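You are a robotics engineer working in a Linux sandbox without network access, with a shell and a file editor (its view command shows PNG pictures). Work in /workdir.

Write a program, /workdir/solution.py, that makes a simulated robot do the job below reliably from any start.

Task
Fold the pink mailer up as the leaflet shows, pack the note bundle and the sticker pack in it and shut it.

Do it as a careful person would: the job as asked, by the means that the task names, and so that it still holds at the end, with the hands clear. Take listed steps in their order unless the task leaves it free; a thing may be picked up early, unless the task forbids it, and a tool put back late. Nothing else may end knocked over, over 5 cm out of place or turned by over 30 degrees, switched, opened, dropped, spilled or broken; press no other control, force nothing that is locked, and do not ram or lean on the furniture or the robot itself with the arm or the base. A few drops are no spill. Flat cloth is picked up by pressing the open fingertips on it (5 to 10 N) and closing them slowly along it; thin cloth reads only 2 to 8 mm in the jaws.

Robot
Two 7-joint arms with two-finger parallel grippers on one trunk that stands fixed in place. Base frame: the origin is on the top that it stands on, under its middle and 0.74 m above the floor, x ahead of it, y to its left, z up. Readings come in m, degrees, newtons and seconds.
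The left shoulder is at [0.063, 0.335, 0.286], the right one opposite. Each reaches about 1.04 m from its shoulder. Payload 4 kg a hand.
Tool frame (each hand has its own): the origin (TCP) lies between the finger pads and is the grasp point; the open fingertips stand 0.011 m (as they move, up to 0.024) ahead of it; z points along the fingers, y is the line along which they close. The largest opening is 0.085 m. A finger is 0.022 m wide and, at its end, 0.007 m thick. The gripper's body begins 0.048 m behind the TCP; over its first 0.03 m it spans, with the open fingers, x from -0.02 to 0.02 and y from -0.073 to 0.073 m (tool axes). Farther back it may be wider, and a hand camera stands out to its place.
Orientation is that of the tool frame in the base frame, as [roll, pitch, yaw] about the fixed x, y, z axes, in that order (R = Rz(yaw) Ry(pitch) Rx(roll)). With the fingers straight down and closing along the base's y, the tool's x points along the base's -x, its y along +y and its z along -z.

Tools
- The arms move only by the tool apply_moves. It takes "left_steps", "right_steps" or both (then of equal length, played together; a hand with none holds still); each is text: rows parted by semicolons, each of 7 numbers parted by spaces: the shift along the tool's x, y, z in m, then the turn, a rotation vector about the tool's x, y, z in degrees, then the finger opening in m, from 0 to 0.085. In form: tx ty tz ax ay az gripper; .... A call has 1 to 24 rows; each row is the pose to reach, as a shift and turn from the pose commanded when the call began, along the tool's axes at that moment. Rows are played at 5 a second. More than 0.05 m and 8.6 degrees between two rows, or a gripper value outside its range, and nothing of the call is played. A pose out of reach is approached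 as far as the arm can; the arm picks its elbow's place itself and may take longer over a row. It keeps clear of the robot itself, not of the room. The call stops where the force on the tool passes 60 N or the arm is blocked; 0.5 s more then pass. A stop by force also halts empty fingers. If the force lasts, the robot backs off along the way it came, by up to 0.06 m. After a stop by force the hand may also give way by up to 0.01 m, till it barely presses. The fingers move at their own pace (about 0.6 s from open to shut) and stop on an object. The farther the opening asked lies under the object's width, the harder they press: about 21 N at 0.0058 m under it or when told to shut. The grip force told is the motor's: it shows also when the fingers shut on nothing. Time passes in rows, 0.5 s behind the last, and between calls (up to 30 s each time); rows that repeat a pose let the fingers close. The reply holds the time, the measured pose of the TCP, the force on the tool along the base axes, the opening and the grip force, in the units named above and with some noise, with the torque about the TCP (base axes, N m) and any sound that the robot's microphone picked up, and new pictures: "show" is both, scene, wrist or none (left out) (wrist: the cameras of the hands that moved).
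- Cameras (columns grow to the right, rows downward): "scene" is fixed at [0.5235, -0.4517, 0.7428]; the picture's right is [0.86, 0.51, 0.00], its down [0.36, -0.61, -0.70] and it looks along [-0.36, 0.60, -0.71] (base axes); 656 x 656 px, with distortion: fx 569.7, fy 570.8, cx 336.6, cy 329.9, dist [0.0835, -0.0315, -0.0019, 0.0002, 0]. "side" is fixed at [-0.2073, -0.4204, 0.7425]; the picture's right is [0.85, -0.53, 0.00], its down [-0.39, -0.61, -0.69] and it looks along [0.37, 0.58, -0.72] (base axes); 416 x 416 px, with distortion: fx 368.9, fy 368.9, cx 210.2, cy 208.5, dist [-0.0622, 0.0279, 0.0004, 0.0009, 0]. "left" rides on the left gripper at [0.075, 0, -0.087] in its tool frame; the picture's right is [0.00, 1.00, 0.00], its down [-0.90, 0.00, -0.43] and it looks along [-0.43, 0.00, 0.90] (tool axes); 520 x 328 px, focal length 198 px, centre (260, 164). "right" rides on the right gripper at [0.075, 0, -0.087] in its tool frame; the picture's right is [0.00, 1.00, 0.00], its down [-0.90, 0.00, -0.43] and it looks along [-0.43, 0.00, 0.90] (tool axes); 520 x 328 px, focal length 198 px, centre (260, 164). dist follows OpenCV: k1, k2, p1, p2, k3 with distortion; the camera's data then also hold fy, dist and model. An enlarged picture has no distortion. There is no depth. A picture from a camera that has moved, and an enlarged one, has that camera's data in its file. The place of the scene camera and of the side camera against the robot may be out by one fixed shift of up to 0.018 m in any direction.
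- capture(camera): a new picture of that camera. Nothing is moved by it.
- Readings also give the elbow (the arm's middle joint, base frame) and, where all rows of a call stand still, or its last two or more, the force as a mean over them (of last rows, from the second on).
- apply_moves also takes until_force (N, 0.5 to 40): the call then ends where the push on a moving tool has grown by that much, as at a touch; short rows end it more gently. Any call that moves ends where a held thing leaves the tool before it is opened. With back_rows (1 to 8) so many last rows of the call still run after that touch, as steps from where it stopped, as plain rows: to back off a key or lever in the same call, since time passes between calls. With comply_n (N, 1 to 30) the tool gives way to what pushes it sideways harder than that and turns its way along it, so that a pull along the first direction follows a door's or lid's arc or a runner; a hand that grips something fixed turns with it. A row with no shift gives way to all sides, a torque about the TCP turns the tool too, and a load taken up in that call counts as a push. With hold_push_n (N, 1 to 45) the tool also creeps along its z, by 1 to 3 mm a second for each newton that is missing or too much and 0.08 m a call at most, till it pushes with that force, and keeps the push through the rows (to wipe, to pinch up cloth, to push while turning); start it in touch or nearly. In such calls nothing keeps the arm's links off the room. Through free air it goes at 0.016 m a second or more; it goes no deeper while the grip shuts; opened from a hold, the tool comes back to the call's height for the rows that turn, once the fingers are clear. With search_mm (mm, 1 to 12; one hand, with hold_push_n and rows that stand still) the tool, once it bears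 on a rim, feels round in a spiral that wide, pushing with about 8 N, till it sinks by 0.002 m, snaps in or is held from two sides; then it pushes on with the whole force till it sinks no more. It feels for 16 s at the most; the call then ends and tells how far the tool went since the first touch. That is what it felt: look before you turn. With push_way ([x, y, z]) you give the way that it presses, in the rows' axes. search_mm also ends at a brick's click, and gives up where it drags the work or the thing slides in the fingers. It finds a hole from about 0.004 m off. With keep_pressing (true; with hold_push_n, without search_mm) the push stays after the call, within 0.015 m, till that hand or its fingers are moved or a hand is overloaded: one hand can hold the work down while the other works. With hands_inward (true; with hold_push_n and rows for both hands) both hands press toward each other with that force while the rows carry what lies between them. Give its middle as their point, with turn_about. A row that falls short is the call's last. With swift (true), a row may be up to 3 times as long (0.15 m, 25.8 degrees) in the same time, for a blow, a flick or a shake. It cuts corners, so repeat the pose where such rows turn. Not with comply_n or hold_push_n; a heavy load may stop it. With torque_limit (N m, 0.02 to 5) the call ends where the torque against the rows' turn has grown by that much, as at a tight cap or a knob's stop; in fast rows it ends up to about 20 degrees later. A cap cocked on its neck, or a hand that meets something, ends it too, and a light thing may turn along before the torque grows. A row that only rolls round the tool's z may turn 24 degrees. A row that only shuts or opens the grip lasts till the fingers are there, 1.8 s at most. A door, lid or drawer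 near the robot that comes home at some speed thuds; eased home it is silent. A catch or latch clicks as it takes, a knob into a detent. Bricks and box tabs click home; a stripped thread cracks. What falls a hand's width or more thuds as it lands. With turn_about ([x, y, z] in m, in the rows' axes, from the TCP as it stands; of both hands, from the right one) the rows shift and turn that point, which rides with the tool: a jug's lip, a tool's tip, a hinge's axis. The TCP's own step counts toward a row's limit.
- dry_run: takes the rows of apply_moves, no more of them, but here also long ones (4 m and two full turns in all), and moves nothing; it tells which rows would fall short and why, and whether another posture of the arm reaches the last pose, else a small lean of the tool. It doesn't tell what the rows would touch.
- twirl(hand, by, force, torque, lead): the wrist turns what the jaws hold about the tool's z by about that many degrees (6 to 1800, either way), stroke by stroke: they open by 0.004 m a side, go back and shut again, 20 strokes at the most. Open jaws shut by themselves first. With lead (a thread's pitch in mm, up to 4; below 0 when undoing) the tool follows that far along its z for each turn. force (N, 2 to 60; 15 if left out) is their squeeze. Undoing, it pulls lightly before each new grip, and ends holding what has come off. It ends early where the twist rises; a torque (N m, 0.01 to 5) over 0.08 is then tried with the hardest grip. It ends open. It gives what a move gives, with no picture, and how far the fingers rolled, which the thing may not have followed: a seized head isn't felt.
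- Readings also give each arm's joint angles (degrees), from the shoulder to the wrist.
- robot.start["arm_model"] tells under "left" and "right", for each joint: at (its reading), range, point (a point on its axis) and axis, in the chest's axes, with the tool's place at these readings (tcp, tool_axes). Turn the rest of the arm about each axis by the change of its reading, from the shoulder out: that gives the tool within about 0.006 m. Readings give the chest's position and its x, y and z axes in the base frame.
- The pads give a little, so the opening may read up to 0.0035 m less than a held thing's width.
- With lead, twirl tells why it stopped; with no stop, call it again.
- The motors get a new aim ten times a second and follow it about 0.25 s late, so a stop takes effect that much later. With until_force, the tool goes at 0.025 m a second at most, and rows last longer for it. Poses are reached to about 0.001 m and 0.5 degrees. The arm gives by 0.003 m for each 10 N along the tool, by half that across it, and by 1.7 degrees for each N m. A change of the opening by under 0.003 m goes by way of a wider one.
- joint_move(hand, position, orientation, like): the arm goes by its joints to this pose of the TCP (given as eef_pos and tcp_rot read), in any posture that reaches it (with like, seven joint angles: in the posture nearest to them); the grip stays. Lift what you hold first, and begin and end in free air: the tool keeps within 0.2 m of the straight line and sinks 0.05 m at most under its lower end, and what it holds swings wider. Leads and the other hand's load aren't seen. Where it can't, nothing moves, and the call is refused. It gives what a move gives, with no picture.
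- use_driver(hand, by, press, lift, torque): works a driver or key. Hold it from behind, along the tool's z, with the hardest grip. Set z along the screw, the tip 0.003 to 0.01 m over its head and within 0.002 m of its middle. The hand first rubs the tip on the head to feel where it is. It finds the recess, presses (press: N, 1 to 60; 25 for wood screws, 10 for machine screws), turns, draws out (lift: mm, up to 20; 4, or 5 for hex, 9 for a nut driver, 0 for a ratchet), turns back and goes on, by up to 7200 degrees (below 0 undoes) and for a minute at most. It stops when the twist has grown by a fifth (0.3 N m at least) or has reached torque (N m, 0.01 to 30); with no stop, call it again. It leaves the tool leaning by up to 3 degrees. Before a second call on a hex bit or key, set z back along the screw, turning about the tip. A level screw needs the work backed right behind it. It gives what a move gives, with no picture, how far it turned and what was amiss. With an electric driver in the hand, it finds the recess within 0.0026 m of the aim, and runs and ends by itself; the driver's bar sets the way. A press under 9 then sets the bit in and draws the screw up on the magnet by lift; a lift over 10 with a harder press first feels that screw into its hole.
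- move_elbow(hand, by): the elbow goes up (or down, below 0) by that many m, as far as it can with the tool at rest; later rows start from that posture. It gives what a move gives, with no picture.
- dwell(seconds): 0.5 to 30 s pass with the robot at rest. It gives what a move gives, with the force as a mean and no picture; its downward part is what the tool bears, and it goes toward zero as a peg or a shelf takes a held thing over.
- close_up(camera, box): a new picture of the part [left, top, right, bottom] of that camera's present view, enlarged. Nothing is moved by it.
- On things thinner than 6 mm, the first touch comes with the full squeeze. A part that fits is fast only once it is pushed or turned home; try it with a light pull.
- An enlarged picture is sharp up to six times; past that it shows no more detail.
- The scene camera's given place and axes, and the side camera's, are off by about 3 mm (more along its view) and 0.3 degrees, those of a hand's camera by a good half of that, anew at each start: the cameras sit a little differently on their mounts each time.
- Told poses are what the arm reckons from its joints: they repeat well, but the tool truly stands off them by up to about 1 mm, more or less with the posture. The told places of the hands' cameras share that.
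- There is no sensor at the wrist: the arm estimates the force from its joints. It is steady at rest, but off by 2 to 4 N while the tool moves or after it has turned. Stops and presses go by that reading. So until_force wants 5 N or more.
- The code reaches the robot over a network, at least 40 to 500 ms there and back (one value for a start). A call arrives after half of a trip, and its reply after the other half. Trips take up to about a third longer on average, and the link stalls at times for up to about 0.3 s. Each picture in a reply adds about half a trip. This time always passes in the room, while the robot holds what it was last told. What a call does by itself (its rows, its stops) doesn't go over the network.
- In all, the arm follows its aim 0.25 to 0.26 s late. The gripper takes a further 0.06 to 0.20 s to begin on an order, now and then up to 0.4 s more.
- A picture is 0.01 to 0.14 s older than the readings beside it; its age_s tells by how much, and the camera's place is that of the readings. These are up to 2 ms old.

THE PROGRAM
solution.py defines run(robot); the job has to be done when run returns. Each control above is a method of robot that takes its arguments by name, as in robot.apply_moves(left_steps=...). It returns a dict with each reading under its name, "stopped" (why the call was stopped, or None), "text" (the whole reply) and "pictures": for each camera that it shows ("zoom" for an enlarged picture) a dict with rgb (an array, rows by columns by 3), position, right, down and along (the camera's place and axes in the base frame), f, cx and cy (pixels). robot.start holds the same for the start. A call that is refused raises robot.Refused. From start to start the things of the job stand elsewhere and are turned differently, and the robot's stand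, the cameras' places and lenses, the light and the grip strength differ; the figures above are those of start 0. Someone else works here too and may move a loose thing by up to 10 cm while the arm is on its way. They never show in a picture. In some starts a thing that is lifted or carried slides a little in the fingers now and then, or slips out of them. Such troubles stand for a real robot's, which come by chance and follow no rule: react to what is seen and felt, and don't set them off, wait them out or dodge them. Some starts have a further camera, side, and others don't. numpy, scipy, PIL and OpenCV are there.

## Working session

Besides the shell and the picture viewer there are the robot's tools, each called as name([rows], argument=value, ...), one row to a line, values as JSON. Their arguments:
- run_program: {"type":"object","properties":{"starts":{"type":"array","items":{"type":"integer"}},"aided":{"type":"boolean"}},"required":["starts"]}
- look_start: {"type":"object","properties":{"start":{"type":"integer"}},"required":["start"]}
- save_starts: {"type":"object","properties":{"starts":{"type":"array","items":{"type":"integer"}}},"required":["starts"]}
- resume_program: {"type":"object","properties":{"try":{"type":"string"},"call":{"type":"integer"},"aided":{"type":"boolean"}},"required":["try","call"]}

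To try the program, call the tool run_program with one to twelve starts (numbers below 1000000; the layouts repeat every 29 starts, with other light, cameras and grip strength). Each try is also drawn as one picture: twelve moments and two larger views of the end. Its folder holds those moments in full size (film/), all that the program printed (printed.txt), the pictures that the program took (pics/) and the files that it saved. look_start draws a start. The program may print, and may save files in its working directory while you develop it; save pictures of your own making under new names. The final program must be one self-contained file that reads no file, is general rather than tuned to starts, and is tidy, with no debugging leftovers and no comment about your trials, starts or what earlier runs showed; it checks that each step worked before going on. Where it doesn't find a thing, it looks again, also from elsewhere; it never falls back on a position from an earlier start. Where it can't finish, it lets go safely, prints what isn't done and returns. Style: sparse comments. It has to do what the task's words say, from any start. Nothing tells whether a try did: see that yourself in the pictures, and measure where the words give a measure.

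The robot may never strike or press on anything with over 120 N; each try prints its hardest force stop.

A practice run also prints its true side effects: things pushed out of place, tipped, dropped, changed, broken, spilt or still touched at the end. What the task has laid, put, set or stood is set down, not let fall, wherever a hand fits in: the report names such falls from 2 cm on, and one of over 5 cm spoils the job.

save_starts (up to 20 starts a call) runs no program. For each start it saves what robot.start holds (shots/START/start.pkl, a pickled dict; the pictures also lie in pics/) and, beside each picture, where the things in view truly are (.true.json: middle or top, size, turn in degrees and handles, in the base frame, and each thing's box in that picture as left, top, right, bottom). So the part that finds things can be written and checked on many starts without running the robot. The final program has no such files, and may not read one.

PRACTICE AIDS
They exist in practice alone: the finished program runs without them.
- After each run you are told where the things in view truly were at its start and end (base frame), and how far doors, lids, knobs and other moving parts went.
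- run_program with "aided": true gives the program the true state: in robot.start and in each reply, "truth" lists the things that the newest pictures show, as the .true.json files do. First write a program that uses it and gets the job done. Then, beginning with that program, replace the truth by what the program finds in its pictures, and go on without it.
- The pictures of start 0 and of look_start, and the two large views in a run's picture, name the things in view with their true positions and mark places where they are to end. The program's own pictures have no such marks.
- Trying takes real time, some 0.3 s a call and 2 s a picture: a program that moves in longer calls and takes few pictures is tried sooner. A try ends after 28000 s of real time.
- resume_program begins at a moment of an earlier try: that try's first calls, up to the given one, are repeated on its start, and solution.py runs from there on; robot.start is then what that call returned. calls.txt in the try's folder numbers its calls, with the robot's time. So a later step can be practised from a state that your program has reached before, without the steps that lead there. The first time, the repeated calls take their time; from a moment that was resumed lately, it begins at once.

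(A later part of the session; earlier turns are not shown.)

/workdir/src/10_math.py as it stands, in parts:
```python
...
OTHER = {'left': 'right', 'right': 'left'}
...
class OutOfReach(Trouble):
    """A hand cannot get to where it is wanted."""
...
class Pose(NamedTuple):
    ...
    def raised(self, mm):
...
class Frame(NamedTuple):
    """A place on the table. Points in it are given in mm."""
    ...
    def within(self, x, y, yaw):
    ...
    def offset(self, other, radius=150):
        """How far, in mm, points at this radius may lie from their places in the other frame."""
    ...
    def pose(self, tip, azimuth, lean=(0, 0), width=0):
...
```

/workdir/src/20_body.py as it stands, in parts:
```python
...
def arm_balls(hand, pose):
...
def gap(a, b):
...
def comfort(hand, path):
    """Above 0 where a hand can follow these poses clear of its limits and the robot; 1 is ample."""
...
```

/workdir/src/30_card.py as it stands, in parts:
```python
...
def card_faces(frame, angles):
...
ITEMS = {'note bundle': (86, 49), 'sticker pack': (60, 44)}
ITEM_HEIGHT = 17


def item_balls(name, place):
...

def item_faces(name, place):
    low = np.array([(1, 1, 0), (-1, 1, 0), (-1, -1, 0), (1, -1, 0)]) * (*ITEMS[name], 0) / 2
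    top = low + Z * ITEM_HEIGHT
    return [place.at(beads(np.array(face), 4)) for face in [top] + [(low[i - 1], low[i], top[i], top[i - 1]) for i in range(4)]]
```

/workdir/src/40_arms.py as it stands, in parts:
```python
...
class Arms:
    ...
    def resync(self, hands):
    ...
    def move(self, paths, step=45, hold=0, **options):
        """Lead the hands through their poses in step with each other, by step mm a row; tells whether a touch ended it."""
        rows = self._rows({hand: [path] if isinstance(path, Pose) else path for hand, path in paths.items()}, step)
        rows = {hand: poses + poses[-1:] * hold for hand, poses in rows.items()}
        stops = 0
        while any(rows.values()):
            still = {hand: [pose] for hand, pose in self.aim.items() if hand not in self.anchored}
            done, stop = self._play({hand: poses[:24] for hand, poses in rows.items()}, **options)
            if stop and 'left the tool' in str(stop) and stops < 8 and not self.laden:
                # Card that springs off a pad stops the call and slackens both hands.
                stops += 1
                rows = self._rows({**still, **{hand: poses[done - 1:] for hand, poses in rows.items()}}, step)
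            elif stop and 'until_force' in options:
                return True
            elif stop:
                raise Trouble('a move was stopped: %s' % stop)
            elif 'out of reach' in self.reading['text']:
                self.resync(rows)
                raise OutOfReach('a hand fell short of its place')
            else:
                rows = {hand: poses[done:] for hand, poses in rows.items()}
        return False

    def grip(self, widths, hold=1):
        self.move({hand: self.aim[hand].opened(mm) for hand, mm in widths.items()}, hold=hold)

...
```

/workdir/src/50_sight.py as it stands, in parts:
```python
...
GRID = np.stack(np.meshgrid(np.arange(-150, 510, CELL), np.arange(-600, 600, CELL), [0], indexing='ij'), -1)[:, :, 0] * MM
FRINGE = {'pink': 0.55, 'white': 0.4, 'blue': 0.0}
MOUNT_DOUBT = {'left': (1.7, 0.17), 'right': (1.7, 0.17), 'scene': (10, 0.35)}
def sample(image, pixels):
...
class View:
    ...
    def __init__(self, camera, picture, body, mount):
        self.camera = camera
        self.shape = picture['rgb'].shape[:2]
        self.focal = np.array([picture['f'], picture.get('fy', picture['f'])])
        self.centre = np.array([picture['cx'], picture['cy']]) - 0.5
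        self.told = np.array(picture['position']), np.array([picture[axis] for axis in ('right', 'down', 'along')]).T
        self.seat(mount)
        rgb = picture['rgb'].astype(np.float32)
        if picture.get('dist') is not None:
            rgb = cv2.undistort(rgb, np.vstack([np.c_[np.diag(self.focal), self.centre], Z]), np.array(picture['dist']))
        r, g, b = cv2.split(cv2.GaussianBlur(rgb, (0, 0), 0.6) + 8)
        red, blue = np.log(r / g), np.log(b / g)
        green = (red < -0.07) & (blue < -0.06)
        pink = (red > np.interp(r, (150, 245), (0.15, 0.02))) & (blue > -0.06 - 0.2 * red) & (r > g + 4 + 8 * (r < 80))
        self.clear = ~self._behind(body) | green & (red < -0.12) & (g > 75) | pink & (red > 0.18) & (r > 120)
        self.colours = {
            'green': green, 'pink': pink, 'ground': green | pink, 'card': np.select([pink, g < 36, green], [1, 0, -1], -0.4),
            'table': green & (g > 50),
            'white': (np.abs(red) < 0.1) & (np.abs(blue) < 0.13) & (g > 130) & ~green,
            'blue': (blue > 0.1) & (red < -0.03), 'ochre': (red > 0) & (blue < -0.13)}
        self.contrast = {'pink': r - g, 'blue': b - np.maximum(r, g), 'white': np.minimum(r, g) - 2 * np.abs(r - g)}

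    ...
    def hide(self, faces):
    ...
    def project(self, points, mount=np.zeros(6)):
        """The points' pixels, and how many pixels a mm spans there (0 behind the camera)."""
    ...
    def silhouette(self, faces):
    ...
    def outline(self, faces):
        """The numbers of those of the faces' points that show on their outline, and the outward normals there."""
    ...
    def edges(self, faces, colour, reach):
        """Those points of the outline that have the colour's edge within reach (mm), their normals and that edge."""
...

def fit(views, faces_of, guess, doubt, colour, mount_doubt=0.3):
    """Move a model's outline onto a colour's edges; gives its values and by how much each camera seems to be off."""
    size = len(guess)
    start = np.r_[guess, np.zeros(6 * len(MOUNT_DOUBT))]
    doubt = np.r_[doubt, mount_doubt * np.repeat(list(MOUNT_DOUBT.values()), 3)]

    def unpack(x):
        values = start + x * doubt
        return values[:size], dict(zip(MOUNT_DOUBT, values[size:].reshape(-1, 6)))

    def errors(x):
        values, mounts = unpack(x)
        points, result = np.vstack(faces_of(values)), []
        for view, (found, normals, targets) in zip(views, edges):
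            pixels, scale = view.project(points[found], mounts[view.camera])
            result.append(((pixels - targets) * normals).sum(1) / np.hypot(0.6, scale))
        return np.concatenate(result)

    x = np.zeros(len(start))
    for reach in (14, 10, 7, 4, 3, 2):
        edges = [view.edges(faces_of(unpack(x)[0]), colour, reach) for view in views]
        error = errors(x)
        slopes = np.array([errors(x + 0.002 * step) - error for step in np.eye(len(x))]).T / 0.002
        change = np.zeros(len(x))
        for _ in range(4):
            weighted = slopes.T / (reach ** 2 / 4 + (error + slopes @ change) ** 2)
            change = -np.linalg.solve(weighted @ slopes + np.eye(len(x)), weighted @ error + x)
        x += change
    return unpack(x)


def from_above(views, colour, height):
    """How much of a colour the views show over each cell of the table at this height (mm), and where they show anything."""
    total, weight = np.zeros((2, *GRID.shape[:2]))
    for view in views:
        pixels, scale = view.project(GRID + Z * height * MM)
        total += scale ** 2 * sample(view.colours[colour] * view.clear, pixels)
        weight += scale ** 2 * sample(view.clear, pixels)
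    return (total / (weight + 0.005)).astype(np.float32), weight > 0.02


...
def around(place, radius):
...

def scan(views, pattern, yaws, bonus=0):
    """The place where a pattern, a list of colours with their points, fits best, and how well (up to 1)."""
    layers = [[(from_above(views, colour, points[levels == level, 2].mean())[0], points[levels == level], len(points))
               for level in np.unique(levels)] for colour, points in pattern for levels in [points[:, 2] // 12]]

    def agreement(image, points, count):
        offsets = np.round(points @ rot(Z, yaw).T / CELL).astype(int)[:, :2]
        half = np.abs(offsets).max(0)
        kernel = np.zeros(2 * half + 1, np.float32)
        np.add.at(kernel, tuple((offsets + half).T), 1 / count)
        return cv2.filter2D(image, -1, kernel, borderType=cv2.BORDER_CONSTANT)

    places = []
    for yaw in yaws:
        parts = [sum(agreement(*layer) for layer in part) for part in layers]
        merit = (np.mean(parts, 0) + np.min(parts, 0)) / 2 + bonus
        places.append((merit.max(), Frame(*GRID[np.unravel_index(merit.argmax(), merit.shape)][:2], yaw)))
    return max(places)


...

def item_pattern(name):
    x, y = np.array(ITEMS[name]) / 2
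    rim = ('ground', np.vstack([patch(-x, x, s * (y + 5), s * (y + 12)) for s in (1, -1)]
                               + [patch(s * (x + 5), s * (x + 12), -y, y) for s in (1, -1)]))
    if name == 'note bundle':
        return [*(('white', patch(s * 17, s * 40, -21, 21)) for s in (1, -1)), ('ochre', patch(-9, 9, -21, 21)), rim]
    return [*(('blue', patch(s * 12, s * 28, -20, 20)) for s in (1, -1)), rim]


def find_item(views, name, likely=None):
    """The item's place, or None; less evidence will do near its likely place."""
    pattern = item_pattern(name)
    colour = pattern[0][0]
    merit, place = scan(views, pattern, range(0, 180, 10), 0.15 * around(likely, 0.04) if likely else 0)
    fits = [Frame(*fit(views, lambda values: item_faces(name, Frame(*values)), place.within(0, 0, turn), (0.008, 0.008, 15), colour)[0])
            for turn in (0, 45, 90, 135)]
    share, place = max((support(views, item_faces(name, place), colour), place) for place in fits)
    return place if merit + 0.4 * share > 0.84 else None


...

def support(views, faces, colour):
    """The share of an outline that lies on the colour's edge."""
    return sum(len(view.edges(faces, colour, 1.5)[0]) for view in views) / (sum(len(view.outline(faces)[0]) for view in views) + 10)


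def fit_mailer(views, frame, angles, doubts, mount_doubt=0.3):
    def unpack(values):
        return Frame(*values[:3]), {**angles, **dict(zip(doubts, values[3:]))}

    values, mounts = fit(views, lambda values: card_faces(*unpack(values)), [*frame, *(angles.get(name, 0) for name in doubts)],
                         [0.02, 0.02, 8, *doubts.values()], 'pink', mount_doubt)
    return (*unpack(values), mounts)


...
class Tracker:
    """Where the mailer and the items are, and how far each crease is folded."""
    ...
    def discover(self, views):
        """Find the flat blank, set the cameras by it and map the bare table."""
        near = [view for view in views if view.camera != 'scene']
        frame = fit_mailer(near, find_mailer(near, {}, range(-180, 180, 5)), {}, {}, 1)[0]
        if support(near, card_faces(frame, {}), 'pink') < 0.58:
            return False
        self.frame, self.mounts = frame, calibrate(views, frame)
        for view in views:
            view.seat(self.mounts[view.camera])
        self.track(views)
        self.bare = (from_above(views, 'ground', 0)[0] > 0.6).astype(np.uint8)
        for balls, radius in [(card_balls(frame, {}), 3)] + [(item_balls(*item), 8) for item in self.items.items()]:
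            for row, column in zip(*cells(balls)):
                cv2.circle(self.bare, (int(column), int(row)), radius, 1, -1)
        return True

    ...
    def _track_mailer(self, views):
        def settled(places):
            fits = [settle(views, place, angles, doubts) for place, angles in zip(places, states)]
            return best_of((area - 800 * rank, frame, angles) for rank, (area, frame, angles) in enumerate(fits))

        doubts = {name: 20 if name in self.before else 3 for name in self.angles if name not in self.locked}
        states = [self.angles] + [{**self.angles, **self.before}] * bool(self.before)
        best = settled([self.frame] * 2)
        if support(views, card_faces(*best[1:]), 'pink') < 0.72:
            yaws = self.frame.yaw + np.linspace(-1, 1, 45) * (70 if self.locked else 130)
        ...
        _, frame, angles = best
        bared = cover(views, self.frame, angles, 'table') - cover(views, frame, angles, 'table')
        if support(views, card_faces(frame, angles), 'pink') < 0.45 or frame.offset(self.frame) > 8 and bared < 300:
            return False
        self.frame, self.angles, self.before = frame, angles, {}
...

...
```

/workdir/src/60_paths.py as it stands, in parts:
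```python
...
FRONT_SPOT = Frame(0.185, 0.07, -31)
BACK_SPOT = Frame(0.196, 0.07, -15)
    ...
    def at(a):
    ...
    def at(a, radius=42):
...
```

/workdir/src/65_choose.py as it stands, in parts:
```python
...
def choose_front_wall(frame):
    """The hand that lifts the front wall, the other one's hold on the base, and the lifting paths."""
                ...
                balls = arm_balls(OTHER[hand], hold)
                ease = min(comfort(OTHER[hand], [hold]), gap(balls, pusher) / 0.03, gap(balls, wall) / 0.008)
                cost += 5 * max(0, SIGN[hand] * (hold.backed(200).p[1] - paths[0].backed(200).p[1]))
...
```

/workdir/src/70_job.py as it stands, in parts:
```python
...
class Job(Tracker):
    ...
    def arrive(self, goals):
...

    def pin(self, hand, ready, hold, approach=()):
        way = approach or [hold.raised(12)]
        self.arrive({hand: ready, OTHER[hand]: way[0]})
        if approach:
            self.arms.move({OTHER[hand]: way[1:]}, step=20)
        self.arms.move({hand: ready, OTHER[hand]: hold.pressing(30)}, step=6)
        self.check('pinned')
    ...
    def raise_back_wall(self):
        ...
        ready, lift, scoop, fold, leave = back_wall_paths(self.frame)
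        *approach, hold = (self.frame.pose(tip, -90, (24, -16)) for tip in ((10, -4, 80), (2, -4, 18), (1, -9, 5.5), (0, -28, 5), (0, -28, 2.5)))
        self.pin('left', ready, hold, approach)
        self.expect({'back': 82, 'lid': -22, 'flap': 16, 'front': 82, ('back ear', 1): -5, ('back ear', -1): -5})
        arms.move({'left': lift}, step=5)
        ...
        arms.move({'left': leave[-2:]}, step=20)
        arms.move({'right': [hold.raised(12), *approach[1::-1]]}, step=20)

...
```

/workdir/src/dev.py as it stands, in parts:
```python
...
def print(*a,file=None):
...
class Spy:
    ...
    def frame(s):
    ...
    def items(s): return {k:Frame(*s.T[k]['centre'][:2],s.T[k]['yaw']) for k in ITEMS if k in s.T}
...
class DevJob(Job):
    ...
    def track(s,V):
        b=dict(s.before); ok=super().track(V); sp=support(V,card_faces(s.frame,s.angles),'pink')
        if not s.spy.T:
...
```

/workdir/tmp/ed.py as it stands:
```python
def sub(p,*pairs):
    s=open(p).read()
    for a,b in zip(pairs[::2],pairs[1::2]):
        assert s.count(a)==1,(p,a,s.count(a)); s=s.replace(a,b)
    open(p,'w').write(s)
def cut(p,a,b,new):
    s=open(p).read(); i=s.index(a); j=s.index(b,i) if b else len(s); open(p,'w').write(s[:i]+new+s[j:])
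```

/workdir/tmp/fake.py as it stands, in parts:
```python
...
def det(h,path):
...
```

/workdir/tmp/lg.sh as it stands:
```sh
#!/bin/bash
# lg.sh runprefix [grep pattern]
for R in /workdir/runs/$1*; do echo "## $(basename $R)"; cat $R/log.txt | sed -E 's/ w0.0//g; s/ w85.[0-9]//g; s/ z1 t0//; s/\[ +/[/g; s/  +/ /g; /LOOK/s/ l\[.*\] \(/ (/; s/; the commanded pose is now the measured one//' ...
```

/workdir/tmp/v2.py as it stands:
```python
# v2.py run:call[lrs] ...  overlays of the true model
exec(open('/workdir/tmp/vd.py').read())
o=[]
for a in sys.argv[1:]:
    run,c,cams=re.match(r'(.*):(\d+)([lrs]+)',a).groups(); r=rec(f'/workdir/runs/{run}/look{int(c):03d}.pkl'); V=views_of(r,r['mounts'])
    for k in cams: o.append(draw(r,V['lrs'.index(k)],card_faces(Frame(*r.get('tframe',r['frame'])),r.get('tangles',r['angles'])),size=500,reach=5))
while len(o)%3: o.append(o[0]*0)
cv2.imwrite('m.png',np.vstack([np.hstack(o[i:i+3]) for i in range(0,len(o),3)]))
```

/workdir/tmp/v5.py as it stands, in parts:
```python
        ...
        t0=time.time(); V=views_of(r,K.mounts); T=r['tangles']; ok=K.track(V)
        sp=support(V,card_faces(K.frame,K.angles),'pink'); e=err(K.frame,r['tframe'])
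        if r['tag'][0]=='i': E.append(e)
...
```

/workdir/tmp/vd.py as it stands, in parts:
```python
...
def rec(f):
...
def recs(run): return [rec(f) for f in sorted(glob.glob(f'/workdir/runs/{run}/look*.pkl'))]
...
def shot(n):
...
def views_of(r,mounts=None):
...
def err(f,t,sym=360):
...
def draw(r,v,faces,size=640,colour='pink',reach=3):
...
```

```bash
cd /workdir && for r in runs/058* runs/061*; do grep -A12 '== raise the back' $r/log.txt | grep -E ' over ' | sed -E 's/ w0.0//g; s/ z1 t0//; s/\[ +/[/g; s/  +/ /g' | cut -c1-150; grep -A2 '== bring the mailer' $r/log.txt | grep ' grip' | sed -E 's/.*\) //' | cut -c1-100; done 2>/dev/null | head -70;  W=190 tmp/lg.sh 061_start73 | sed -n '/raise the front/,/bring the back/p' | head -40
```

```text
107 over t259 l[-2 32 18] F[-2 5 7] r[-2 -27 4] F[3 -9 37] (196 68 -15.4) back=147 front=81 be-=-24 lid=-49 be+=-24 flap=17
back=79 front=90 be-=-10 lid=-25 be+=-10
69 over t174 l[0 31 19] F[2 4 9] r[-1 -26 5] F[3 -8 36] (194 70 -15.5) back=147 front=83 be-=-22 lid=-49 be+=-22 flap=18
back=79 front=90 be-=-10 lid=-25 be+=-10
67 over t170 l[-2 31 17] F[0 4 9] r[-4 -27 4] F[1 -7 37] (195 69 -15.6) back=149 front=83 be-=-28 fe-=-11 lid=-52 be+=-28 fe+=-11 flap=17
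back=80 front=90 be-=-13 fe-=-11 lid=-27 be+=-13 fe+=-11
back=80 front=90 fe-=69 i+=74 o+=51 r+=39
back=91 front=91 w-=88 lid=87 w+=88 flap=53
back=91 front=91 w-=88 lid=87 w+=88 flap=59
back=91 front=91 w-=88 lid=87 w+=88 flap=63
98 over t217 l[0 31 17] F[-2 7 11] r[0 -27 5] F[4 -5 36] (191 65 -15.5) back=149 front=81 be-=-28 lid=-51 be+=-28 flap=16
back=80 front=90 be-=-13 lid=-26 be+=-13
108 over t255 l[-1 35 19] F[-2 4 8] r[-2 -22 4] F[3 -6 36] (195 64 -15.3) back=144 front=85 be-=-12 lid=-47 be+=-12 flap=17
back=77 front=90 lid=-24
69 over t173 l[2 39 19] F[0 2 8] r[1 -18 5] F[2 -6 37] (193 63 -15.4) back=140 front=87 be-=-4 fe-=-6 lid=-43 be+=-4 fe+=-6
back=74 front=90 fe-=-6 lid=-21 fe+=-6
67 over t173 l[-2 39 15] F[-6 0 1] r[-3 -17 4] F[0 -5 36] (193 62 -15.2) front=88 fe-=-12 fe+=-12
88 over t235 l[-1 36 17] F[-5 4 10] r[-2 -21 4] F[1 -7 36] (192 58 -15.4) back=144 front=88 be-=-12 fe-=-12 lid=-48 be+=-12 fe+=-12
back=78 front=90 fe-=-12 lid=-24 fe+=-12
85 over t202 l[0 40 19] F[1 5 10] r[1 -16 5] F[3 -7 36] (191 61 -15.0) back=138 front=87 be-=-2 fe-=-8 lid=-43 be+=-2 fe+=-8
back=73 front=90 fe-=-8 lid=-21 fe+=-8
101 over t249 l[-1 38 19] F[2 5 5] r[0 -18 4] F[3 -5 37] (193 61 -15.4) back=140 front=88 be-=-6 fe-=-10 lid=-45 be+=-6 fe+=-10
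back=76 front=90 fe-=-10 lid=-22 fe+=-10
== raise the front wall t46
26 SEE (167 68 69) [-1. 0.8 0.2] 0.95 
30 pinned t62 l[25 25 2] F[-1 3 27] r[24 -129 12] F[0 0 1] (167 68 68.6) 
 >> 32 ['right hand out of reach, approached as far as the arm can: row 15 (row 15: the arm would meet the other arm; short by 0.004 m and 0.0 degrees)']
While trying to raise the front wall: a hand fell short of its place.
36 SEE (164 68 69) [-0.8 1.4 0.1] 0.98 
== raise the front wall t86
41 SEE (164 68 69) [-0.8 0.7 0. ] 0.94 
45 pinned t102 l[24 25 3] F[-2 2 26] r[25 -129 12] F[0 1 4] (164 68 69.4) front=10
 >> 47 ['right hand out of reach, approached as far as the arm can: row 14 (row 14: the arm would meet the other arm; short by 0.003 m and 0.0 degrees)']
While trying to raise the front wall: a hand fell short of its place.
51 SEE (146 67 69) [-1. 1.5 0.2] 0.98 
== raise the front wall t122
57 SEE (146 67 69) [-0.1 0. 0.2] 0.94 
61 pinned t139 l[55 -130 13] F[3 -3 -2] r[15 26 2] F[-3 -1 22] (146 67 68.9) front=14
63 lift t144 l[54 -98 36] F[3 -4 -3] r[15 26 2] F[-6 -1 36] (146 68 68.9) front=58
66 over t164 l[54 -31 18] F[3 -6 0] r[16 26 2] F[-6 -1 35] (146 68 69.0) front=148 fe-=-24 fe+=-24
72 SEE (146 68 69) [-1.2 2.3 0.1] 0.93 
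== bring the back wall within reach t180
```

```bash
cd /workdir/tmp && cat > t1.py <<'EOF'
exec(open('/workdir/tmp/vd.py').read())
def show(f):
    hand,hold,paths=choose_front_wall(f)
    hb=arm_balls(OTHER[hand],hold); g=[]
    for p in paths[3][::3]:
        pb=arm_balls(hand,p); D=cdist(hb[:,:3],pb[:,:3])-hb[:,3:]-pb[:,3]; g.append((round(D.min()*1e3),*map(int,np.unravel_index(D.argmin(),D.shape))))
    print(np.round(f,3),hand,min(g),'%.2f %.2f'%(comfort(hand,paths[3]),comfort(OTHER[hand],[hold])))
show(Frame(.166,.067,69))
for n in range(29):
    f=Frame(*shot(n)['tframe'])
    if f.yaw>-40: print(n,end=' '); show(f)
show(FRONT_SPOT)
for lean in ((24,-16),(24,-22)):
    print(det('right',[BACK_SPOT.pose((0,-14,2.5),-90,lean)]))
EOF
python3 t1.py; grep -h 'out of reach' ../runs/0[45]*/log.txt ../runs/06*/log.txt | sed -E 's/.*\(row/(row/' | cut -c1-150 | sort | uniq -c | sort -rn | head -20
```

```text
[ 0.17  0.07 69.  ] right (26, 12, 17) 1.00 1.00
0 [  0.16   0.11 115.  ] left (31, 4, 7) 1.00 1.00
1 [  0.19  -0.01 107.  ] left (31, 4, 17) 1.00 0.89
2 [ 0.17  0.03 71.  ] right (26, 12, 17) 1.00 1.00
4 [  0.25   0.01 117.  ] left (37, 17, 17) 1.00 1.00
5 [  0.18   0.06 119.  ] left (31, 4, 17) 1.00 1.00
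6 [ 0.28  0.02 69.  ] right (37, 17, 17) 1.00 1.00
7 [  0.2    0.09 108.  ] left (31, 4, 8) 1.00 1.00
9 [ 0.16  0.14 51.  ] left (32, 4, 2) 1.00 1.00
10 [ 0.27 -0.   84.  ] left (31, 4, 7) 1.00 1.00
12 [ 0.19 -0.02 66.  ] right (31, 9, 17) 1.00 0.92
14 [ 0.19  0.04 91.  ] left (31, 4, 3) 1.00 1.00
15 [ 0.17  0.07 69.  ] right (31, 4, 17) 1.00 0.93
17 [ 0.17 -0.08 61.  ] right (30, 19, 4) 1.00 1.00
18 [ 0.21  0.08 67.  ] right (32, 4, 7) 1.00 1.00
19 [ 0.21  0.07 63.  ] right (30, 17, 4) 1.00 1.00
20 [  0.24   0.04 100.  ] left (31, 4, 7) 1.00 1.00
21 [  0.18   0.12 117.  ] left (34, 4, 8) 1.00 1.00
22 [  0.21  -0.02 104.  ] left (32, 4, 2) 1.00 1.00
23 [ 0.23  0.07 70.  ] right (37, 17, 17) 1.00 1.00
24 [ 0.2  -0.03 87.  ] right (31, 9, 2) 1.00 1.00
25 [ 0.16 -0.07 96.  ] right (30, 17, 17) 1.00 1.00
26 [  0.16   0.14 120.  ] left (34, 4, 8) 1.00 1.00
27 [ 0.17  0.   59.  ] right (26, 12, 17) 1.00 0.75
28 [ 0.21 -0.02 84.  ] right (30, 4, 7) 1.00 1.00
[  0.18   0.07 -31.  ] left (29, 17, 9) 0.78 1.00
bend<124 flex 30..30 roll<85 room 84
bend<130 flex 32..32 roll<62 room 81
      1 (row 1: joint 4 at its end (1 is at the shoulder); short by 0.01 m and 0.0 degrees)']
      1 (row 15: the arm would meet the other arm; short by 0.004 m and 0.0 degrees)']
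      1 (row 14: the arm would meet the other arm; short by 0.003 m and 0.0 degrees)']
```

```bash
cd /workdir/tmp && cat > e.py <<'EOF'
from ed import *
sub('/workdir/src/65_choose.py','gap(balls, pusher) / 0.03','gap(balls, pusher) / 0.04')
sub('/workdir/src/40_arms.py','''            elif 'out of reach' in self.reading['text']:
                self.resync(rows)
                raise OutOfReach('a hand fell short of its place')
            else:
                rows = {hand: poses[done:] for hand, poses in rows.items()}
''','''            else:
                self._check_reach(rows)
                rows = {hand: poses[done:] for hand, poses in rows.items()}
''','''    def grip(self, widths, hold=1):''','''    def _check_reach(self, hands):
        text = self.reading['text']
        self.resync(hand for hand in hands if hand + ' hand out of reach' in text)
        if any(float(m) > 0.007 or float(turn) > 4 for m, turn in re.findall(r'short by ([\\d.]+) m and ([\\d.]+) deg', text)):
            raise OutOfReach('a hand fell short of its place')

    def grip(self, widths, hold=1):''')
sub('/workdir/src/70_job.py','''    def pin(self, hand, ready, hold, approach=()):
        way = approach or [hold.raised(12)]
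        self.arrive({hand: ready, OTHER[hand]: way[0]})
        if approach:
            self.arms.move({OTHER[hand]: way[1:]}, step=20)
''','''    def pin(self, hand, ready, hold, over=None):
        self.arrive({hand: ready, OTHER[hand]: over or hold.raised(12)})
        if over:
            self.arms.move({OTHER[hand]: hold.raised(12)}, step=20)
''','''        *approach, hold = (self.frame.pose(tip, -90, (24, -16)) for tip in ((10, -4, 80), (2, -4, 18), (1, -9, 5.5), (0, -28, 5), (0, -28, 2.5)))
        self.pin('left', ready, hold, approach)
''','''        over, hold = (self.frame.pose(tip, -90, (24, -16)) for tip in ((10, -4, 80), (0, -14, 2.5)))
        self.pin('left', ready, hold, over)
''','''[hold.raised(12), *approach[1::-1]]''','''[hold.raised(12), over]''')
EOF
python3 e.py; python3 t1.py | awk '{printf "%s | ",$0} NR%3==0{print ""}' | sed -E 's/\[[^]]*\]//g'; grep -h -B1 -A3 'out of reach' ../runs/061_start73/calls.txt | head; grep -rh 'out of reach' ../runs/0[0-3]*/log.txt | cut -c1-260 | sort | uniq | head -8
```

```text
 right (40, 0, 0) 1.00 0.87 | 0  left (34, 4, 8) 1.00 0.86 | 1  right (40, 7, 5) 1.00 1.00 | 
2  right (40, 0, 0) 1.00 1.00 | 4  left (40, 5, 5) 1.00 1.00 | 5  left (28, 19, 17) 1.00 0.70 | 
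6  right (40, 0, 0) 1.00 1.00 | 7  left (31, 4, 2) 1.00 1.00 | 9  left (40, 17, 17) 1.00 1.00 | 
10  left (37, 17, 17) 1.00 1.00 | 12  right (31, 9, 17) 1.00 0.92 | 14  left (37, 17, 17) 1.00 0.91 | 
15  right (40, 0, 0) 1.00 0.93 | 17  right (35, 17, 17) 1.00 0.99 | 18  right (40, 0, 0) 1.00 1.00 | 
19  right (40, 0, 0) 1.00 1.00 | 20  left (37, 17, 17) 1.00 1.00 | 21  left (44, 4, 9) 1.00 1.00 | 
22  right (43, 8, 6) 1.00 1.00 | 23  right (40, 0, 0) 1.00 1.00 | 24  right (31, 9, 2) 1.00 1.00 | 
25  right (31, 9, 2) 1.00 0.81 | 26  left (43, 4, 8) 1.00 1.00 | 27  right (26, 12, 17) 1.00 0.75 | 
28  right (31, 9, 2) 1.00 0.87 |  left (29, 17, 9) 0.78 1.00 | bend<124 flex 30..30 roll<85 room 84 | 
bend<130 flex 32..32 roll<62 room 81 |    >> 24 ["right hand out of reach, approached as far as the arm can: row 2 (row 2: the arm would meet the robot's body; short by 0.008 m and 0.0 degrees)"]
   >> 37 ["right hand out of reach, approached as far as the arm can: row 2 (row 2: the arm would meet the robot's body; short by 0.005 m and 0.0 degrees)"]
   >> 50 ["right hand out of reach, approached as far as the arm can: row 2 (row 2: the arm would meet the robot's body; short by 0.004 m and 0.0 degrees)"]
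   >> ['left hand out of reach, approached as far as the arm can: row 2 (row 2: joint 6, 7 at its end (1 is at the shoulder); short by 0.0 m and 0.0 degrees)', "left joints allow a turn about the tool's z of: [0.0, -350.0]"]
   >> ['left hand out of reach, approached as far as the arm can: row 2 (row 2: joint 6, 7 at its end (1 is at the shoulder); short by 0.009 m and 0.0 degrees)', "left joints allow a turn about the tool's z of: [0.0, -350.0]", "right joints allow a turn about 
```

```bash
cd /workdir && grep -rh 'as far as the arm can' runs/*/log.txt runs/*/printed.txt | grep -v -E 'can: row [0-9]+ \(' | sed -E 's/.*arm can//' | cut -c1-220 | sort | uniq | head -5; cd tmp; cat > t2.py <<'EOF'
exec(open('/workdir/tmp/vd.py').read())
o=[]
for run,c in (('061_start69',19),('061_start73',220),('061_start66',20)):
    r=rec(f'/workdir/runs/{run}/look{c:03d}.pkl'); V=views_of(r,r['mounts']); t=Frame(*r['titems']['note bundle'])
    tall=[f[f[:,2]>0.019] for f in card_faces(Frame(*r['tframe']),r['tangles'])]
    for v in V: v.hide([f for f in tall if len(f)>2])
    m,p=scan(V,item_pattern('note bundle'),range(0,180,10),0.15*around(t,0.04)); print(run,c,np.round(t,3),'%.2f'%m,err(p,t,180).round(),'%.2f'%support(V,item_faces('note bundle',t),'white'))
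    for v in V:
        o.append(draw(r,v,item_faces('note bundle',t),size=300,colour='white'))
        for col,pts in item_pattern('note bundle')[:3]:
            px,sc=v.project(t.at(pts)); rgb=r['pics'][v.camera]['rgb']
            if sample(v.clear,px).mean()>0.2: print('   ',v.camera,col,'%.2f/%.2f'%(sample(v.colours[col]*v.clear,px).mean(),sample(v.clear,px).mean()),[int(np.median(sample(rgb[...,k],px))) for k in range(3)],end='')
        print()
cv2.imwrite('m.png',np.vstack([np.hstack(o[i:i+3]) for i in range(0,len(o),3)]))
EOF
python3 t2.py
```

```text
061_start69 19 [ 0.12  0.21 95.  ] 0.71 [-2. -2. -5.] 0.39
    left white 0.34/0.34 [222, 210, 203]    left white 0.81/1.00 [151, 143, 139]    left ochre 0.55/0.68 [145, 103, 61]


061_start73 220 [   0.26   -0.28 -100.  ] 0.77 [3. 2. 0.] 0.26

    right white 0.37/0.39 [163, 161, 155]    right white 0.22/0.22 [193, 195, 189]
    scene white 0.41/1.00 [111, 99, 91]    scene white 0.43/1.00 [106, 101, 95]    scene ochre 1.00/1.00 [85, 63, 44]
061_start66 20 [  0.22   0.42 -90.  ] 0.45 [283. 212.  60.] 0.00
```

View /workdir/tmp/m.png

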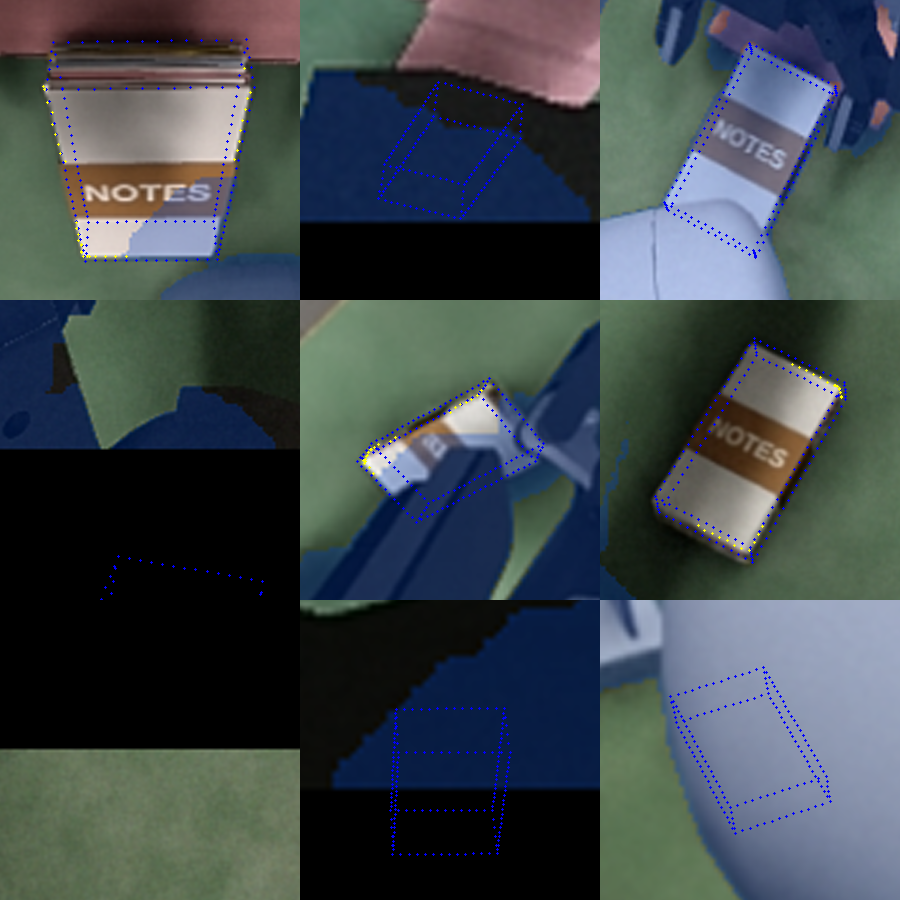

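```bash
cd /workdir/tmp && cat > e.py <<'EOF'
from ed import *
sub('/workdir/src/50_sight.py','(g > 130) & ~green','(g > 85) & ~green',
'''def from_above(views, colour, height):''','''def from_above(views, colour, height, unseen=0.0):''',
'''(total / (weight + 0.005)).astype''','''((total + 0.005 * unseen) / (weight + 0.005)).astype''',
'''def scan(views, pattern, yaws, bonus=0):''','''def scan(views, pattern, yaws, bonus=0, unseen=0.0):''',
'''points[levels == level, 2].mean())[0]''','''points[levels == level, 2].mean(), unseen)[0]''',
'''if likely else 0)
    fits''','''if likely else 0, 0.4)
    fits''')
EOF
python3 e.py; ls ../runs/*/look001.pkl | cut -d/ -f3 | tr '\n' ' '; cat > v10.py <<'EOF'
# item finder: margins of true finds and of false ones (true item painted over as hidden)
exec(open('/workdir/tmp/vd.py').read())
def score(V,name,likely):
    pattern=item_pattern(name); colour=pattern[0][0]
    merit,place=scan(V,pattern,range(0,180,10),0.15*around(likely,0.04) if likely else 0,0.4)
    fits=[Frame(*fit(V,lambda v:item_faces(name,Frame(*v)),place.within(0,0,t),(0.008,0.008,15),colour)[0]) for t in (0,45,90,135)]
    share,place=max((support(V,item_faces(name,p),colour),p) for p in fits); return merit,share,place
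T=[];F=[]
def go(tag,V,r,names,likely):
    tall=[f[f[:,2]>0.019] for f in card_faces(Frame(*r['tframe']),r['tangles'])]
    for v in V: v.hide([f for f in tall if len(f)>2])
    for k in names:
        t=Frame(*r['titems'][k]); L=Frame(*r['items'][k]) if likely and k in r['items'] else None
        m,s,p=score(V,k,L); e=err(p,t,180); T.append((round(m+.4*s,2),tag,k[0],'%.2f %.2f'%(m,s),e.round().astype(int).tolist()))
        if FALSE:
            W=[copy(v) for v in V]
            for v in W: v.clear=v.clear&(cv2.dilate(v.silhouette(item_faces(k,t)),np.ones((9,9)))==0)
            m,s,p=score(W,k,L); F.append((round(m+.4*s,2),tag,k[0],'%.2f %.2f'%(m,s),np.round(p,2).tolist()))
FALSE=int(sys.argv[1])
for run in sys.argv[2:]:
    R=recs(run); K=Tracker(); V=views_of(R[0])+views_of(R[1]); K.discover(V); go(run[:3]+run[-2:]+'S',V,R[1],ITEMS,0)
    for i,r in enumerate(R):
        if r.get('handled'): go(run[:3]+run[-2:]+r['tag'][0]+str(r['call']),views_of(r,r['mounts']),r,[r['handled']],1)
print(len(T)); print(*sorted(T)[:7],sep='\n'); print('big',[t for t in T if t[0]>.8 and np.abs(t[-1]).max()>3]); print(*sorted(F)[-5:],sep='\n')
EOF
(OMP_NUM_THREADS=1 python3 v10.py 1 061_start66 061_start67 061_start69 > o1.txt &  OMP_NUM_THREADS=1 python3 v10.py 1 061_start70 061_start72 061_start73 > o2.txt; wait); cat o1.txt o2.txt | sed 's/np.float[36][24]//'
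```

```text
038_start30 038_start32 038_start57 043_start30 043_start42 043_start51 043_start58 047_start42 047_start51 047_start58 050_start30 050_start51 050_start58 056_start32 056_start42 056_start56 056_start57 057_start58 057_start59 057_start60 057_start61 057_start62 057_start63 057_start64 057_start65 058_start66 058_start67 058_start68 058_start71 061_start66 061_start67 061_start69 061_start70 061_start72 061_start73 25
((0.57), '06166i20', 'n', '0.57 0.00', [7, -13, -55])
((0.99), '06166i43', 's', '0.71 0.70', [-1, -1, 1])
((1.01), '06169c37', 'n', '0.85 0.40', [6, 0, 0])
((1.02), '06169c10', 'n', '0.84 0.43', [6, -1, 0])
((1.02), '06169c46', 'n', '0.85 0.43', [7, -1, 0])
((1.03), '06169c28', 'n', '0.86 0.44', [7, -1, 0])
((1.04), '06169c19', 'n', '0.87 0.42', [17, -1, 1])
big [((1.09), '06167i20', 's', '0.83 0.64', [3, 3, -4]), (np.float64(1.02), '06169c10', 'n', '0.84 0.43', [6, -1, 0]), (np.float64(1.04), '06169c19', 'n', '0.87 0.42', [17, -1, 1]), (np.float64(1.03), '06169c28', 'n', '0.86 0.44', [7, -1, 0]), (np.float64(1.01), '06169c37', 'n', '0.85 0.40', [6, 0, 0]), (np.float64(1.02), '06169c46', 'n', '0.85 0.43', [7, -1, 0])]
((0.69), '06166S', 'n', '0.48 0.51', [0.44, 0.54, 164.59])
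((0.69), '06169S', 's', '0.51 0.45', [0.08, 0.48, 91.71])
((0.76), '06169S', 'n', '0.55 0.53', [0.44, 0.45, 179.57])
((0.84), '06167c200', 's', '0.64 0.51', [0.06, -0.44, 92.96])
((0.9), '06167c185', 'n', '0.62 0.68', [-0.12, -0.46, 90.26])
27
((1.06), '06170i20', 's', '0.79 0.68', [1, -1, 0])
((1.14), '06173c220', 'n', '0.97 0.43', [2, -4, -2])
((1.15), '06172S', 'n', '0.86 0.71', [-1, 1, 0])
((1.17), '06170S', 'n', '0.89 0.71', [0, -1, 0])
((1.19), '06173i21', 's', '0.86 0.84', [-4, 0, 3])
((1.2), '06172S', 's', '0.83 0.94', [1, 2, 1])
((1.23), '06172c9', 'n', '1.04 0.49', [-1, 1, 0])
big [((1.19), '06173i21', 's', '0.86 0.84', [-4, 0, 3]), (np.float64(1.14), '06173c220', 'n', '0.97 0.43', [2, -4, -2])]
((0.66), '06172S', 's', '0.52 0.34', [0.07, -0.5, 87.65])
((0.68), '06172S', 'n', '0.49 0.48', [0.21, -0.45, 269.16])
((0.7), '06172i211', 'n', '0.63 0.18', [0.22, -0.01, 84.65])
((0.71), '06173S', 's', '0.57 0.36', [0.07, -0.53, 134.98])
((0.75), '06173S', 'n', '0.58 0.42', [0.21, -0.5, 269.39])
```

```bash
cd /workdir/tmp && cat > t3.py <<'EOF'
exec(open('/workdir/tmp/vd.py').read())
# band width from true pose
for run,c,k in (('061_start69',19,0),('061_start72',9,0),('061_start72',9,1),('061_start69',37,0)):
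    r=rec(f'/workdir/runs/{run}/look{c:03d}.pkl'); v=views_of(r,r['mounts'])[k]; t=Frame(*r['titems']['note bundle'])
    xs=np.arange(-20,20.1,0.5); px,sc=v.project(t.at([(x,-20,17) for x in xs])); o=sample(v.colours['ochre'],px)>.5
    rgb=r['pics'][v.camera]['rgb'].astype(float); d=sample(rgb[...,0]-rgb[...,2],px); h=d>(d.max()+d.min())/2
    if o.any(): print(run,c,xs[o][[0,-1]],xs[h][[0,-1]],sc[0].round(2))
EOF
python3 t3.py; cat > e.py <<'EOF'
from ed import *
sub('/workdir/src/30_card.py','''def item_faces(name, place):
    low = np.array([(1, 1, 0), (-1, 1, 0), (-1, -1, 0), (1, -1, 0)]) * (*ITEMS[name], 0) / 2
''','''def block_faces(size, place):
    low = np.array([(1, 1, 0), (-1, 1, 0), (-1, -1, 0), (1, -1, 0)]) * (*size, 0) / 2
''','ITEM_HEIGHT = 17\n','ITEM_HEIGHT = 17\nBAND = (24, 49)\n')
sub('/workdir/src/50_sight.py',"'blue': 0.0}","'blue': 0.0, 'ochre': 0.0}",
"'white': np.minimum(r, g) - 2 * np.abs(r - g)}","'white': np.minimum(r, g) - 2 * np.abs(r - g),\n                         'ochre': 100 * (red - blue)}",
'''def fit(views, faces_of, guess, doubt, colour, mount_doubt=0.3):
    """Move a model's outline onto a colour's edges; gives its values and by how much each camera seems to be off."""''',
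'''def fit(views, model, guess, doubt, mount_doubt=0.3):
    """Move a model, which gives faces by colour, onto the colours' edges; gives its values and how far each camera seems off."""''',
'''        points, result = np.vstack(faces_of(values)), []
        for view, (found, normals, targets) in zip(views, edges):
            pixels, scale = view.project(points[found], mounts[view.camera])
''','''        points, result = {colour: np.vstack(faces) for colour, faces in model(values).items()}, []
        for view, colour, found, normals, targets in edges:
            pixels, scale = view.project(points[colour][found], mounts[view.camera])
''',
'''        edges = [view.edges(faces_of(unpack(x)[0]), colour, reach) for view in views]
''','''        edges = [(view, colour, *view.edges(faces, colour, reach)) for colour, faces in model(unpack(x)[0]).items() for view in views]
''',
'''def item_pattern(name):''','''def item_model(name, place):
    if name == 'note bundle':
        return {'white': block_faces(ITEMS[name], place), 'ochre': block_faces(BAND, place)}
    return {'blue': block_faces(ITEMS[name], place)}


def item_pattern(name):''',
'''    pattern = item_pattern(name)
    colour = pattern[0][0]
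    merit, place = scan(views, pattern, ''','''    merit, place = scan(views, item_pattern(name), ''',
'''item_faces(name, Frame(*values)), place.within(0, 0, turn), (0.008, 0.008, 15), colour)[0])''','''item_model(name, Frame(*values)), place.within(0, 0, turn), (0.008, 0.008, 15))[0])''',
'''support(views, item_faces(name, place), colour)''','''support(views, item_model(name, place))''','> 0.84 else','> 0.92 else',
'''def support(views, faces, colour):
    """The share of an outline that lies on the colour's edge."""
    return sum(len(view.edges(faces, colour, 1.5)[0]) for view in views) / (sum(len(view.outline(faces)[0]) for view in views) + 10)
''','''def support(views, model):
    """The share of a model's outlines that lies on the edges of their colours."""
    found, sought = np.sum([(len(view.edges(faces, colour, 1.5)[0]), len(view.outline(faces)[0]))
                            for colour, faces in model.items() for view in views], 0)
    return found / (sought + 10)


def mailer_model(frame, angles):
    return {'pink': card_faces(frame, angles)}
''',
'''card_faces(*unpack(values)), [*frame''','''mailer_model(*unpack(values)), [*frame''',"*doubts.values()], 'pink', mount_doubt)","*doubts.values()], mount_doubt)",
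"support(near, card_faces(frame, {}), 'pink')","support(near, mailer_model(frame, {}))",
"support(views, card_faces(*best[1:]), 'pink')","support(views, mailer_model(*best[1:]))",
"support(views, card_faces(frame, angles), 'pink')","support(views, mailer_model(frame, angles))")
sub('/workdir/src/dev.py',"support(V,card_faces(s.frame,s.angles),'pink')","support(V,mailer_model(s.frame,s.angles))")
sub('v5.py',"support(V,card_faces(K.frame,K.angles),'pink')","support(V,mailer_model(K.frame,K.angles))")
sub('v10.py',"item_faces(name,Frame(*v)),place.within(0,0,t),(0.008,0.008,15),colour)","item_model(name,Frame(*v)),place.within(0,0,t),(0.008,0.008,15))","support(V,item_faces(name,p),colour)","support(V,item_model(name,p))","item_faces(k,t)","block_faces(ITEMS[k],t)")
EOF
python3 e.py; (OMP_NUM_THREADS=1 python3 v10.py 1 061_start66 061_start67 061_start69 > o1.txt &  OMP_NUM_THREADS=1 python3 v10.py 1 061_start70 061_start72 061_start73 > o2.txt; wait); cat o1.txt o2.txt | sed 's/np.float[36][24]//g'
```

```text
061_start69 19 [-14.5  13.5] [-14.  13.] 1.4
061_start72 9 [-15.5  13. ] [-15.5  12.5] 1.28
061_start72 9 [-13.   15.5] [-12.5  14. ] 0.4
061_start69 37 [-15.  12.] [-14.  12.] 1.28
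25
((0.57), '06166i20', 'n', '0.57 0.00', [7, -13, -55])
((0.99), '06166i43', 's', '0.71 0.70', [-1, -1, 1])
((1.01), '06169c10', 'n', '0.84 0.42', [1, -1, 0])
((1.02), '06169c28', 'n', '0.86 0.40', [0, -1, -1])
((1.02), '06169c37', 'n', '0.85 0.44', [19, 0, 1])
((1.02), '06169c46', 'n', '0.85 0.44', [2, -1, -1])
((1.06), '06169c19', 'n', '0.87 0.46', [0, -1, 0])
big [((1.09), '06167i20', 's', '0.83 0.64', [3, 3, -4]), ((1.02), '06169c37', 'n', '0.85 0.44', [19, 0, 1])]
((0.66), '06167S', 's', '0.53 0.33', [0.07, -0.49, 224.14])
((0.69), '06169S', 'n', '0.55 0.35', [0.44, 0.45, 179.78])
((0.69), '06169S', 's', '0.51 0.45', [0.08, 0.48, 91.71])
((0.71), '06167c185', 'n', '0.62 0.22', [-0.11, -0.47, 120.04])
((0.84), '06167c200', 's', '0.64 0.51', [0.06, -0.44, 92.96])
27
((1.06), '06170i20', 's', '0.79 0.68', [1, -1, 0])
((1.16), '06172S', 'n', '0.86 0.75', [-1, 0, -1])
((1.18), '06170S', 'n', '0.89 0.73', [1, -1, 0])
((1.19), '06173i21', 's', '0.86 0.84', [-4, 0, 3])
((1.2), '06172S', 's', '0.83 0.94', [1, 2, 1])
((1.22), '06173c220', 'n', '0.97 0.63', [2, -3, -1])
((1.23), '06170S', 's', '0.85 0.94', [2, -1, 0])
big [((1.19), '06173i21', 's', '0.86 0.84', [-4, 0, 3])]
((0.64), '06173c10', 's', '0.64 0.00', [0.22, 0.33, 255.0])
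((0.66), '06172S', 's', '0.52 0.34', [0.07, -0.5, 87.65])
((0.7), '06172i211', 'n', '0.63 0.18', [0.22, -0.01, 84.65])
((0.71), '06173S', 'n', '0.58 0.32', [0.21, -0.5, 269.71])
((0.71), '06173S', 's', '0.57 0.36', [0.07, -0.53, 134.98])
```

```bash
cd /workdir/tmp && cat > e.py <<'EOF'
from ed import *
sub('/workdir/src/30_card.py','BAND = (24, 49)','BAND = (27, 49)')
sub('/workdir/src/50_sight.py','''    merit, place = scan(views, item_pattern(name), ''','''    merit, rough = scan(views, item_pattern(name), ''','place.within(0, 0, turn), (0.008','rough.within(0, 0, turn), (0.008',
'max((support(views, item_model(name, place)), place)','max((support(views, item_model(name, place)) - (place.offset(rough, 0) / 40) ** 2, place)')
sub('v10.py',"support(V,item_model(name,p))","support(V,item_model(name,p))-(p.offset(place,0)/40)**2")
EOF
python3 e.py; (OMP_NUM_THREADS=1 python3 v10.py 0 061_start69 058_start66 058_start67 058_start68 058_start71 > o1.txt &  OMP_NUM_THREADS=1 python3 v10.py 0 057_start58 057_start59 057_start60 057_start61 057_start62 057_start63 057_start64 057_start65 056_start57 056_start42 > o2.txt; wait); cat o1.txt o2.txt | sed 's/np.float[36][24]//g'; python3 v2.py 061_start66:320lrs 061_start67:$(ls ../runs/061_start67/look*.pkl | tail -1 | grep -o '[0-9]*.pkl' | cut -d. -f1)lrs;  W=190 ./lg.sh 061_start67 'SEE' | tail -4;  W=190 ./lg.sh 061_start72 'SEE|end' | tail -5
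```

```text
44
((0.57), '05866i20', 'n', '0.57 0.00', [0, -4, -55])
((0.9), '06169c37', 'n', '0.85 0.14', [17, 0, 1])
((0.99), '05866i43', 's', '0.71 0.70', [-2, -1, 0])
((1.01), '06169c10', 'n', '0.84 0.41', [-1, -1, -1])
((1.02), '06169c28', 'n', '0.86 0.41', [-1, -1, -1])
((1.02), '06169c46', 'n', '0.85 0.43', [1, -1, -1])
((1.04), '06169c19', 'n', '0.87 0.43', [-1, -1, 0])
big [((0.9), '06169c37', 'n', '0.85 0.14', [17, 0, 1]), ((1.06), '05867i20', 's', '0.82 0.61', [2, 3, -4]), ((1.18), '05871i20', 'n', '1.00 0.44', [5, 10, -2])]

20
((0.97), '05765S', 's', '0.74 0.58', [-1, -1, -1])
((1.1), '05762S', 's', '0.78 0.82', [0, 0, -1])
((1.1), '05763S', 'n', '0.84 0.63', [-1, 0, 0])
((1.13), '05657S', 'n', '0.85 0.71', [1, 0, 0])
((1.17), '05759S', 'n', '0.87 0.74', [0, 1, 0])
((1.18), '05765S', 'n', '0.88 0.76', [0, -1, 0])
((1.2), '05758S', 'n', '0.89 0.76', [-1, 0, 0])
big []

284 SEE (209 -1 92) [0.7 -1.4 0. ] 0.90 
294 SEE (210 -2 92) [0.2 -0.8 -0.3] 0.93 *lid=90(96) *flap=85(82) 
298 SEE (210 -2 92) [0.6 -0.9 0. ] 0.90 
308 SEE (210 -3 92) [0.4 -0.8 -0.2] 0.95 *lid=90(96) *flap=85(82) 
299 SEE (205 2 90) [1.3 -0.5 -0.1] 0.93 
309 SEE (205 1 90) [1.4 0.9 -0.2] 0.93 *lid=90(96) *flap=85(82) 
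313 SEE (205 1 90) [1.6 -0.6 0.1] 0.94 
323 SEE (205 1 90) [1.2 0.9 0.3] 0.93 *lid=90(96) *flap=84(82) 
326 end t651 l[149 -74 210] F[-2 3 0] r[-150 -76 209] F[-2 0 -4] w84.7 (205 1 89.7) w-=88 w+=88
```

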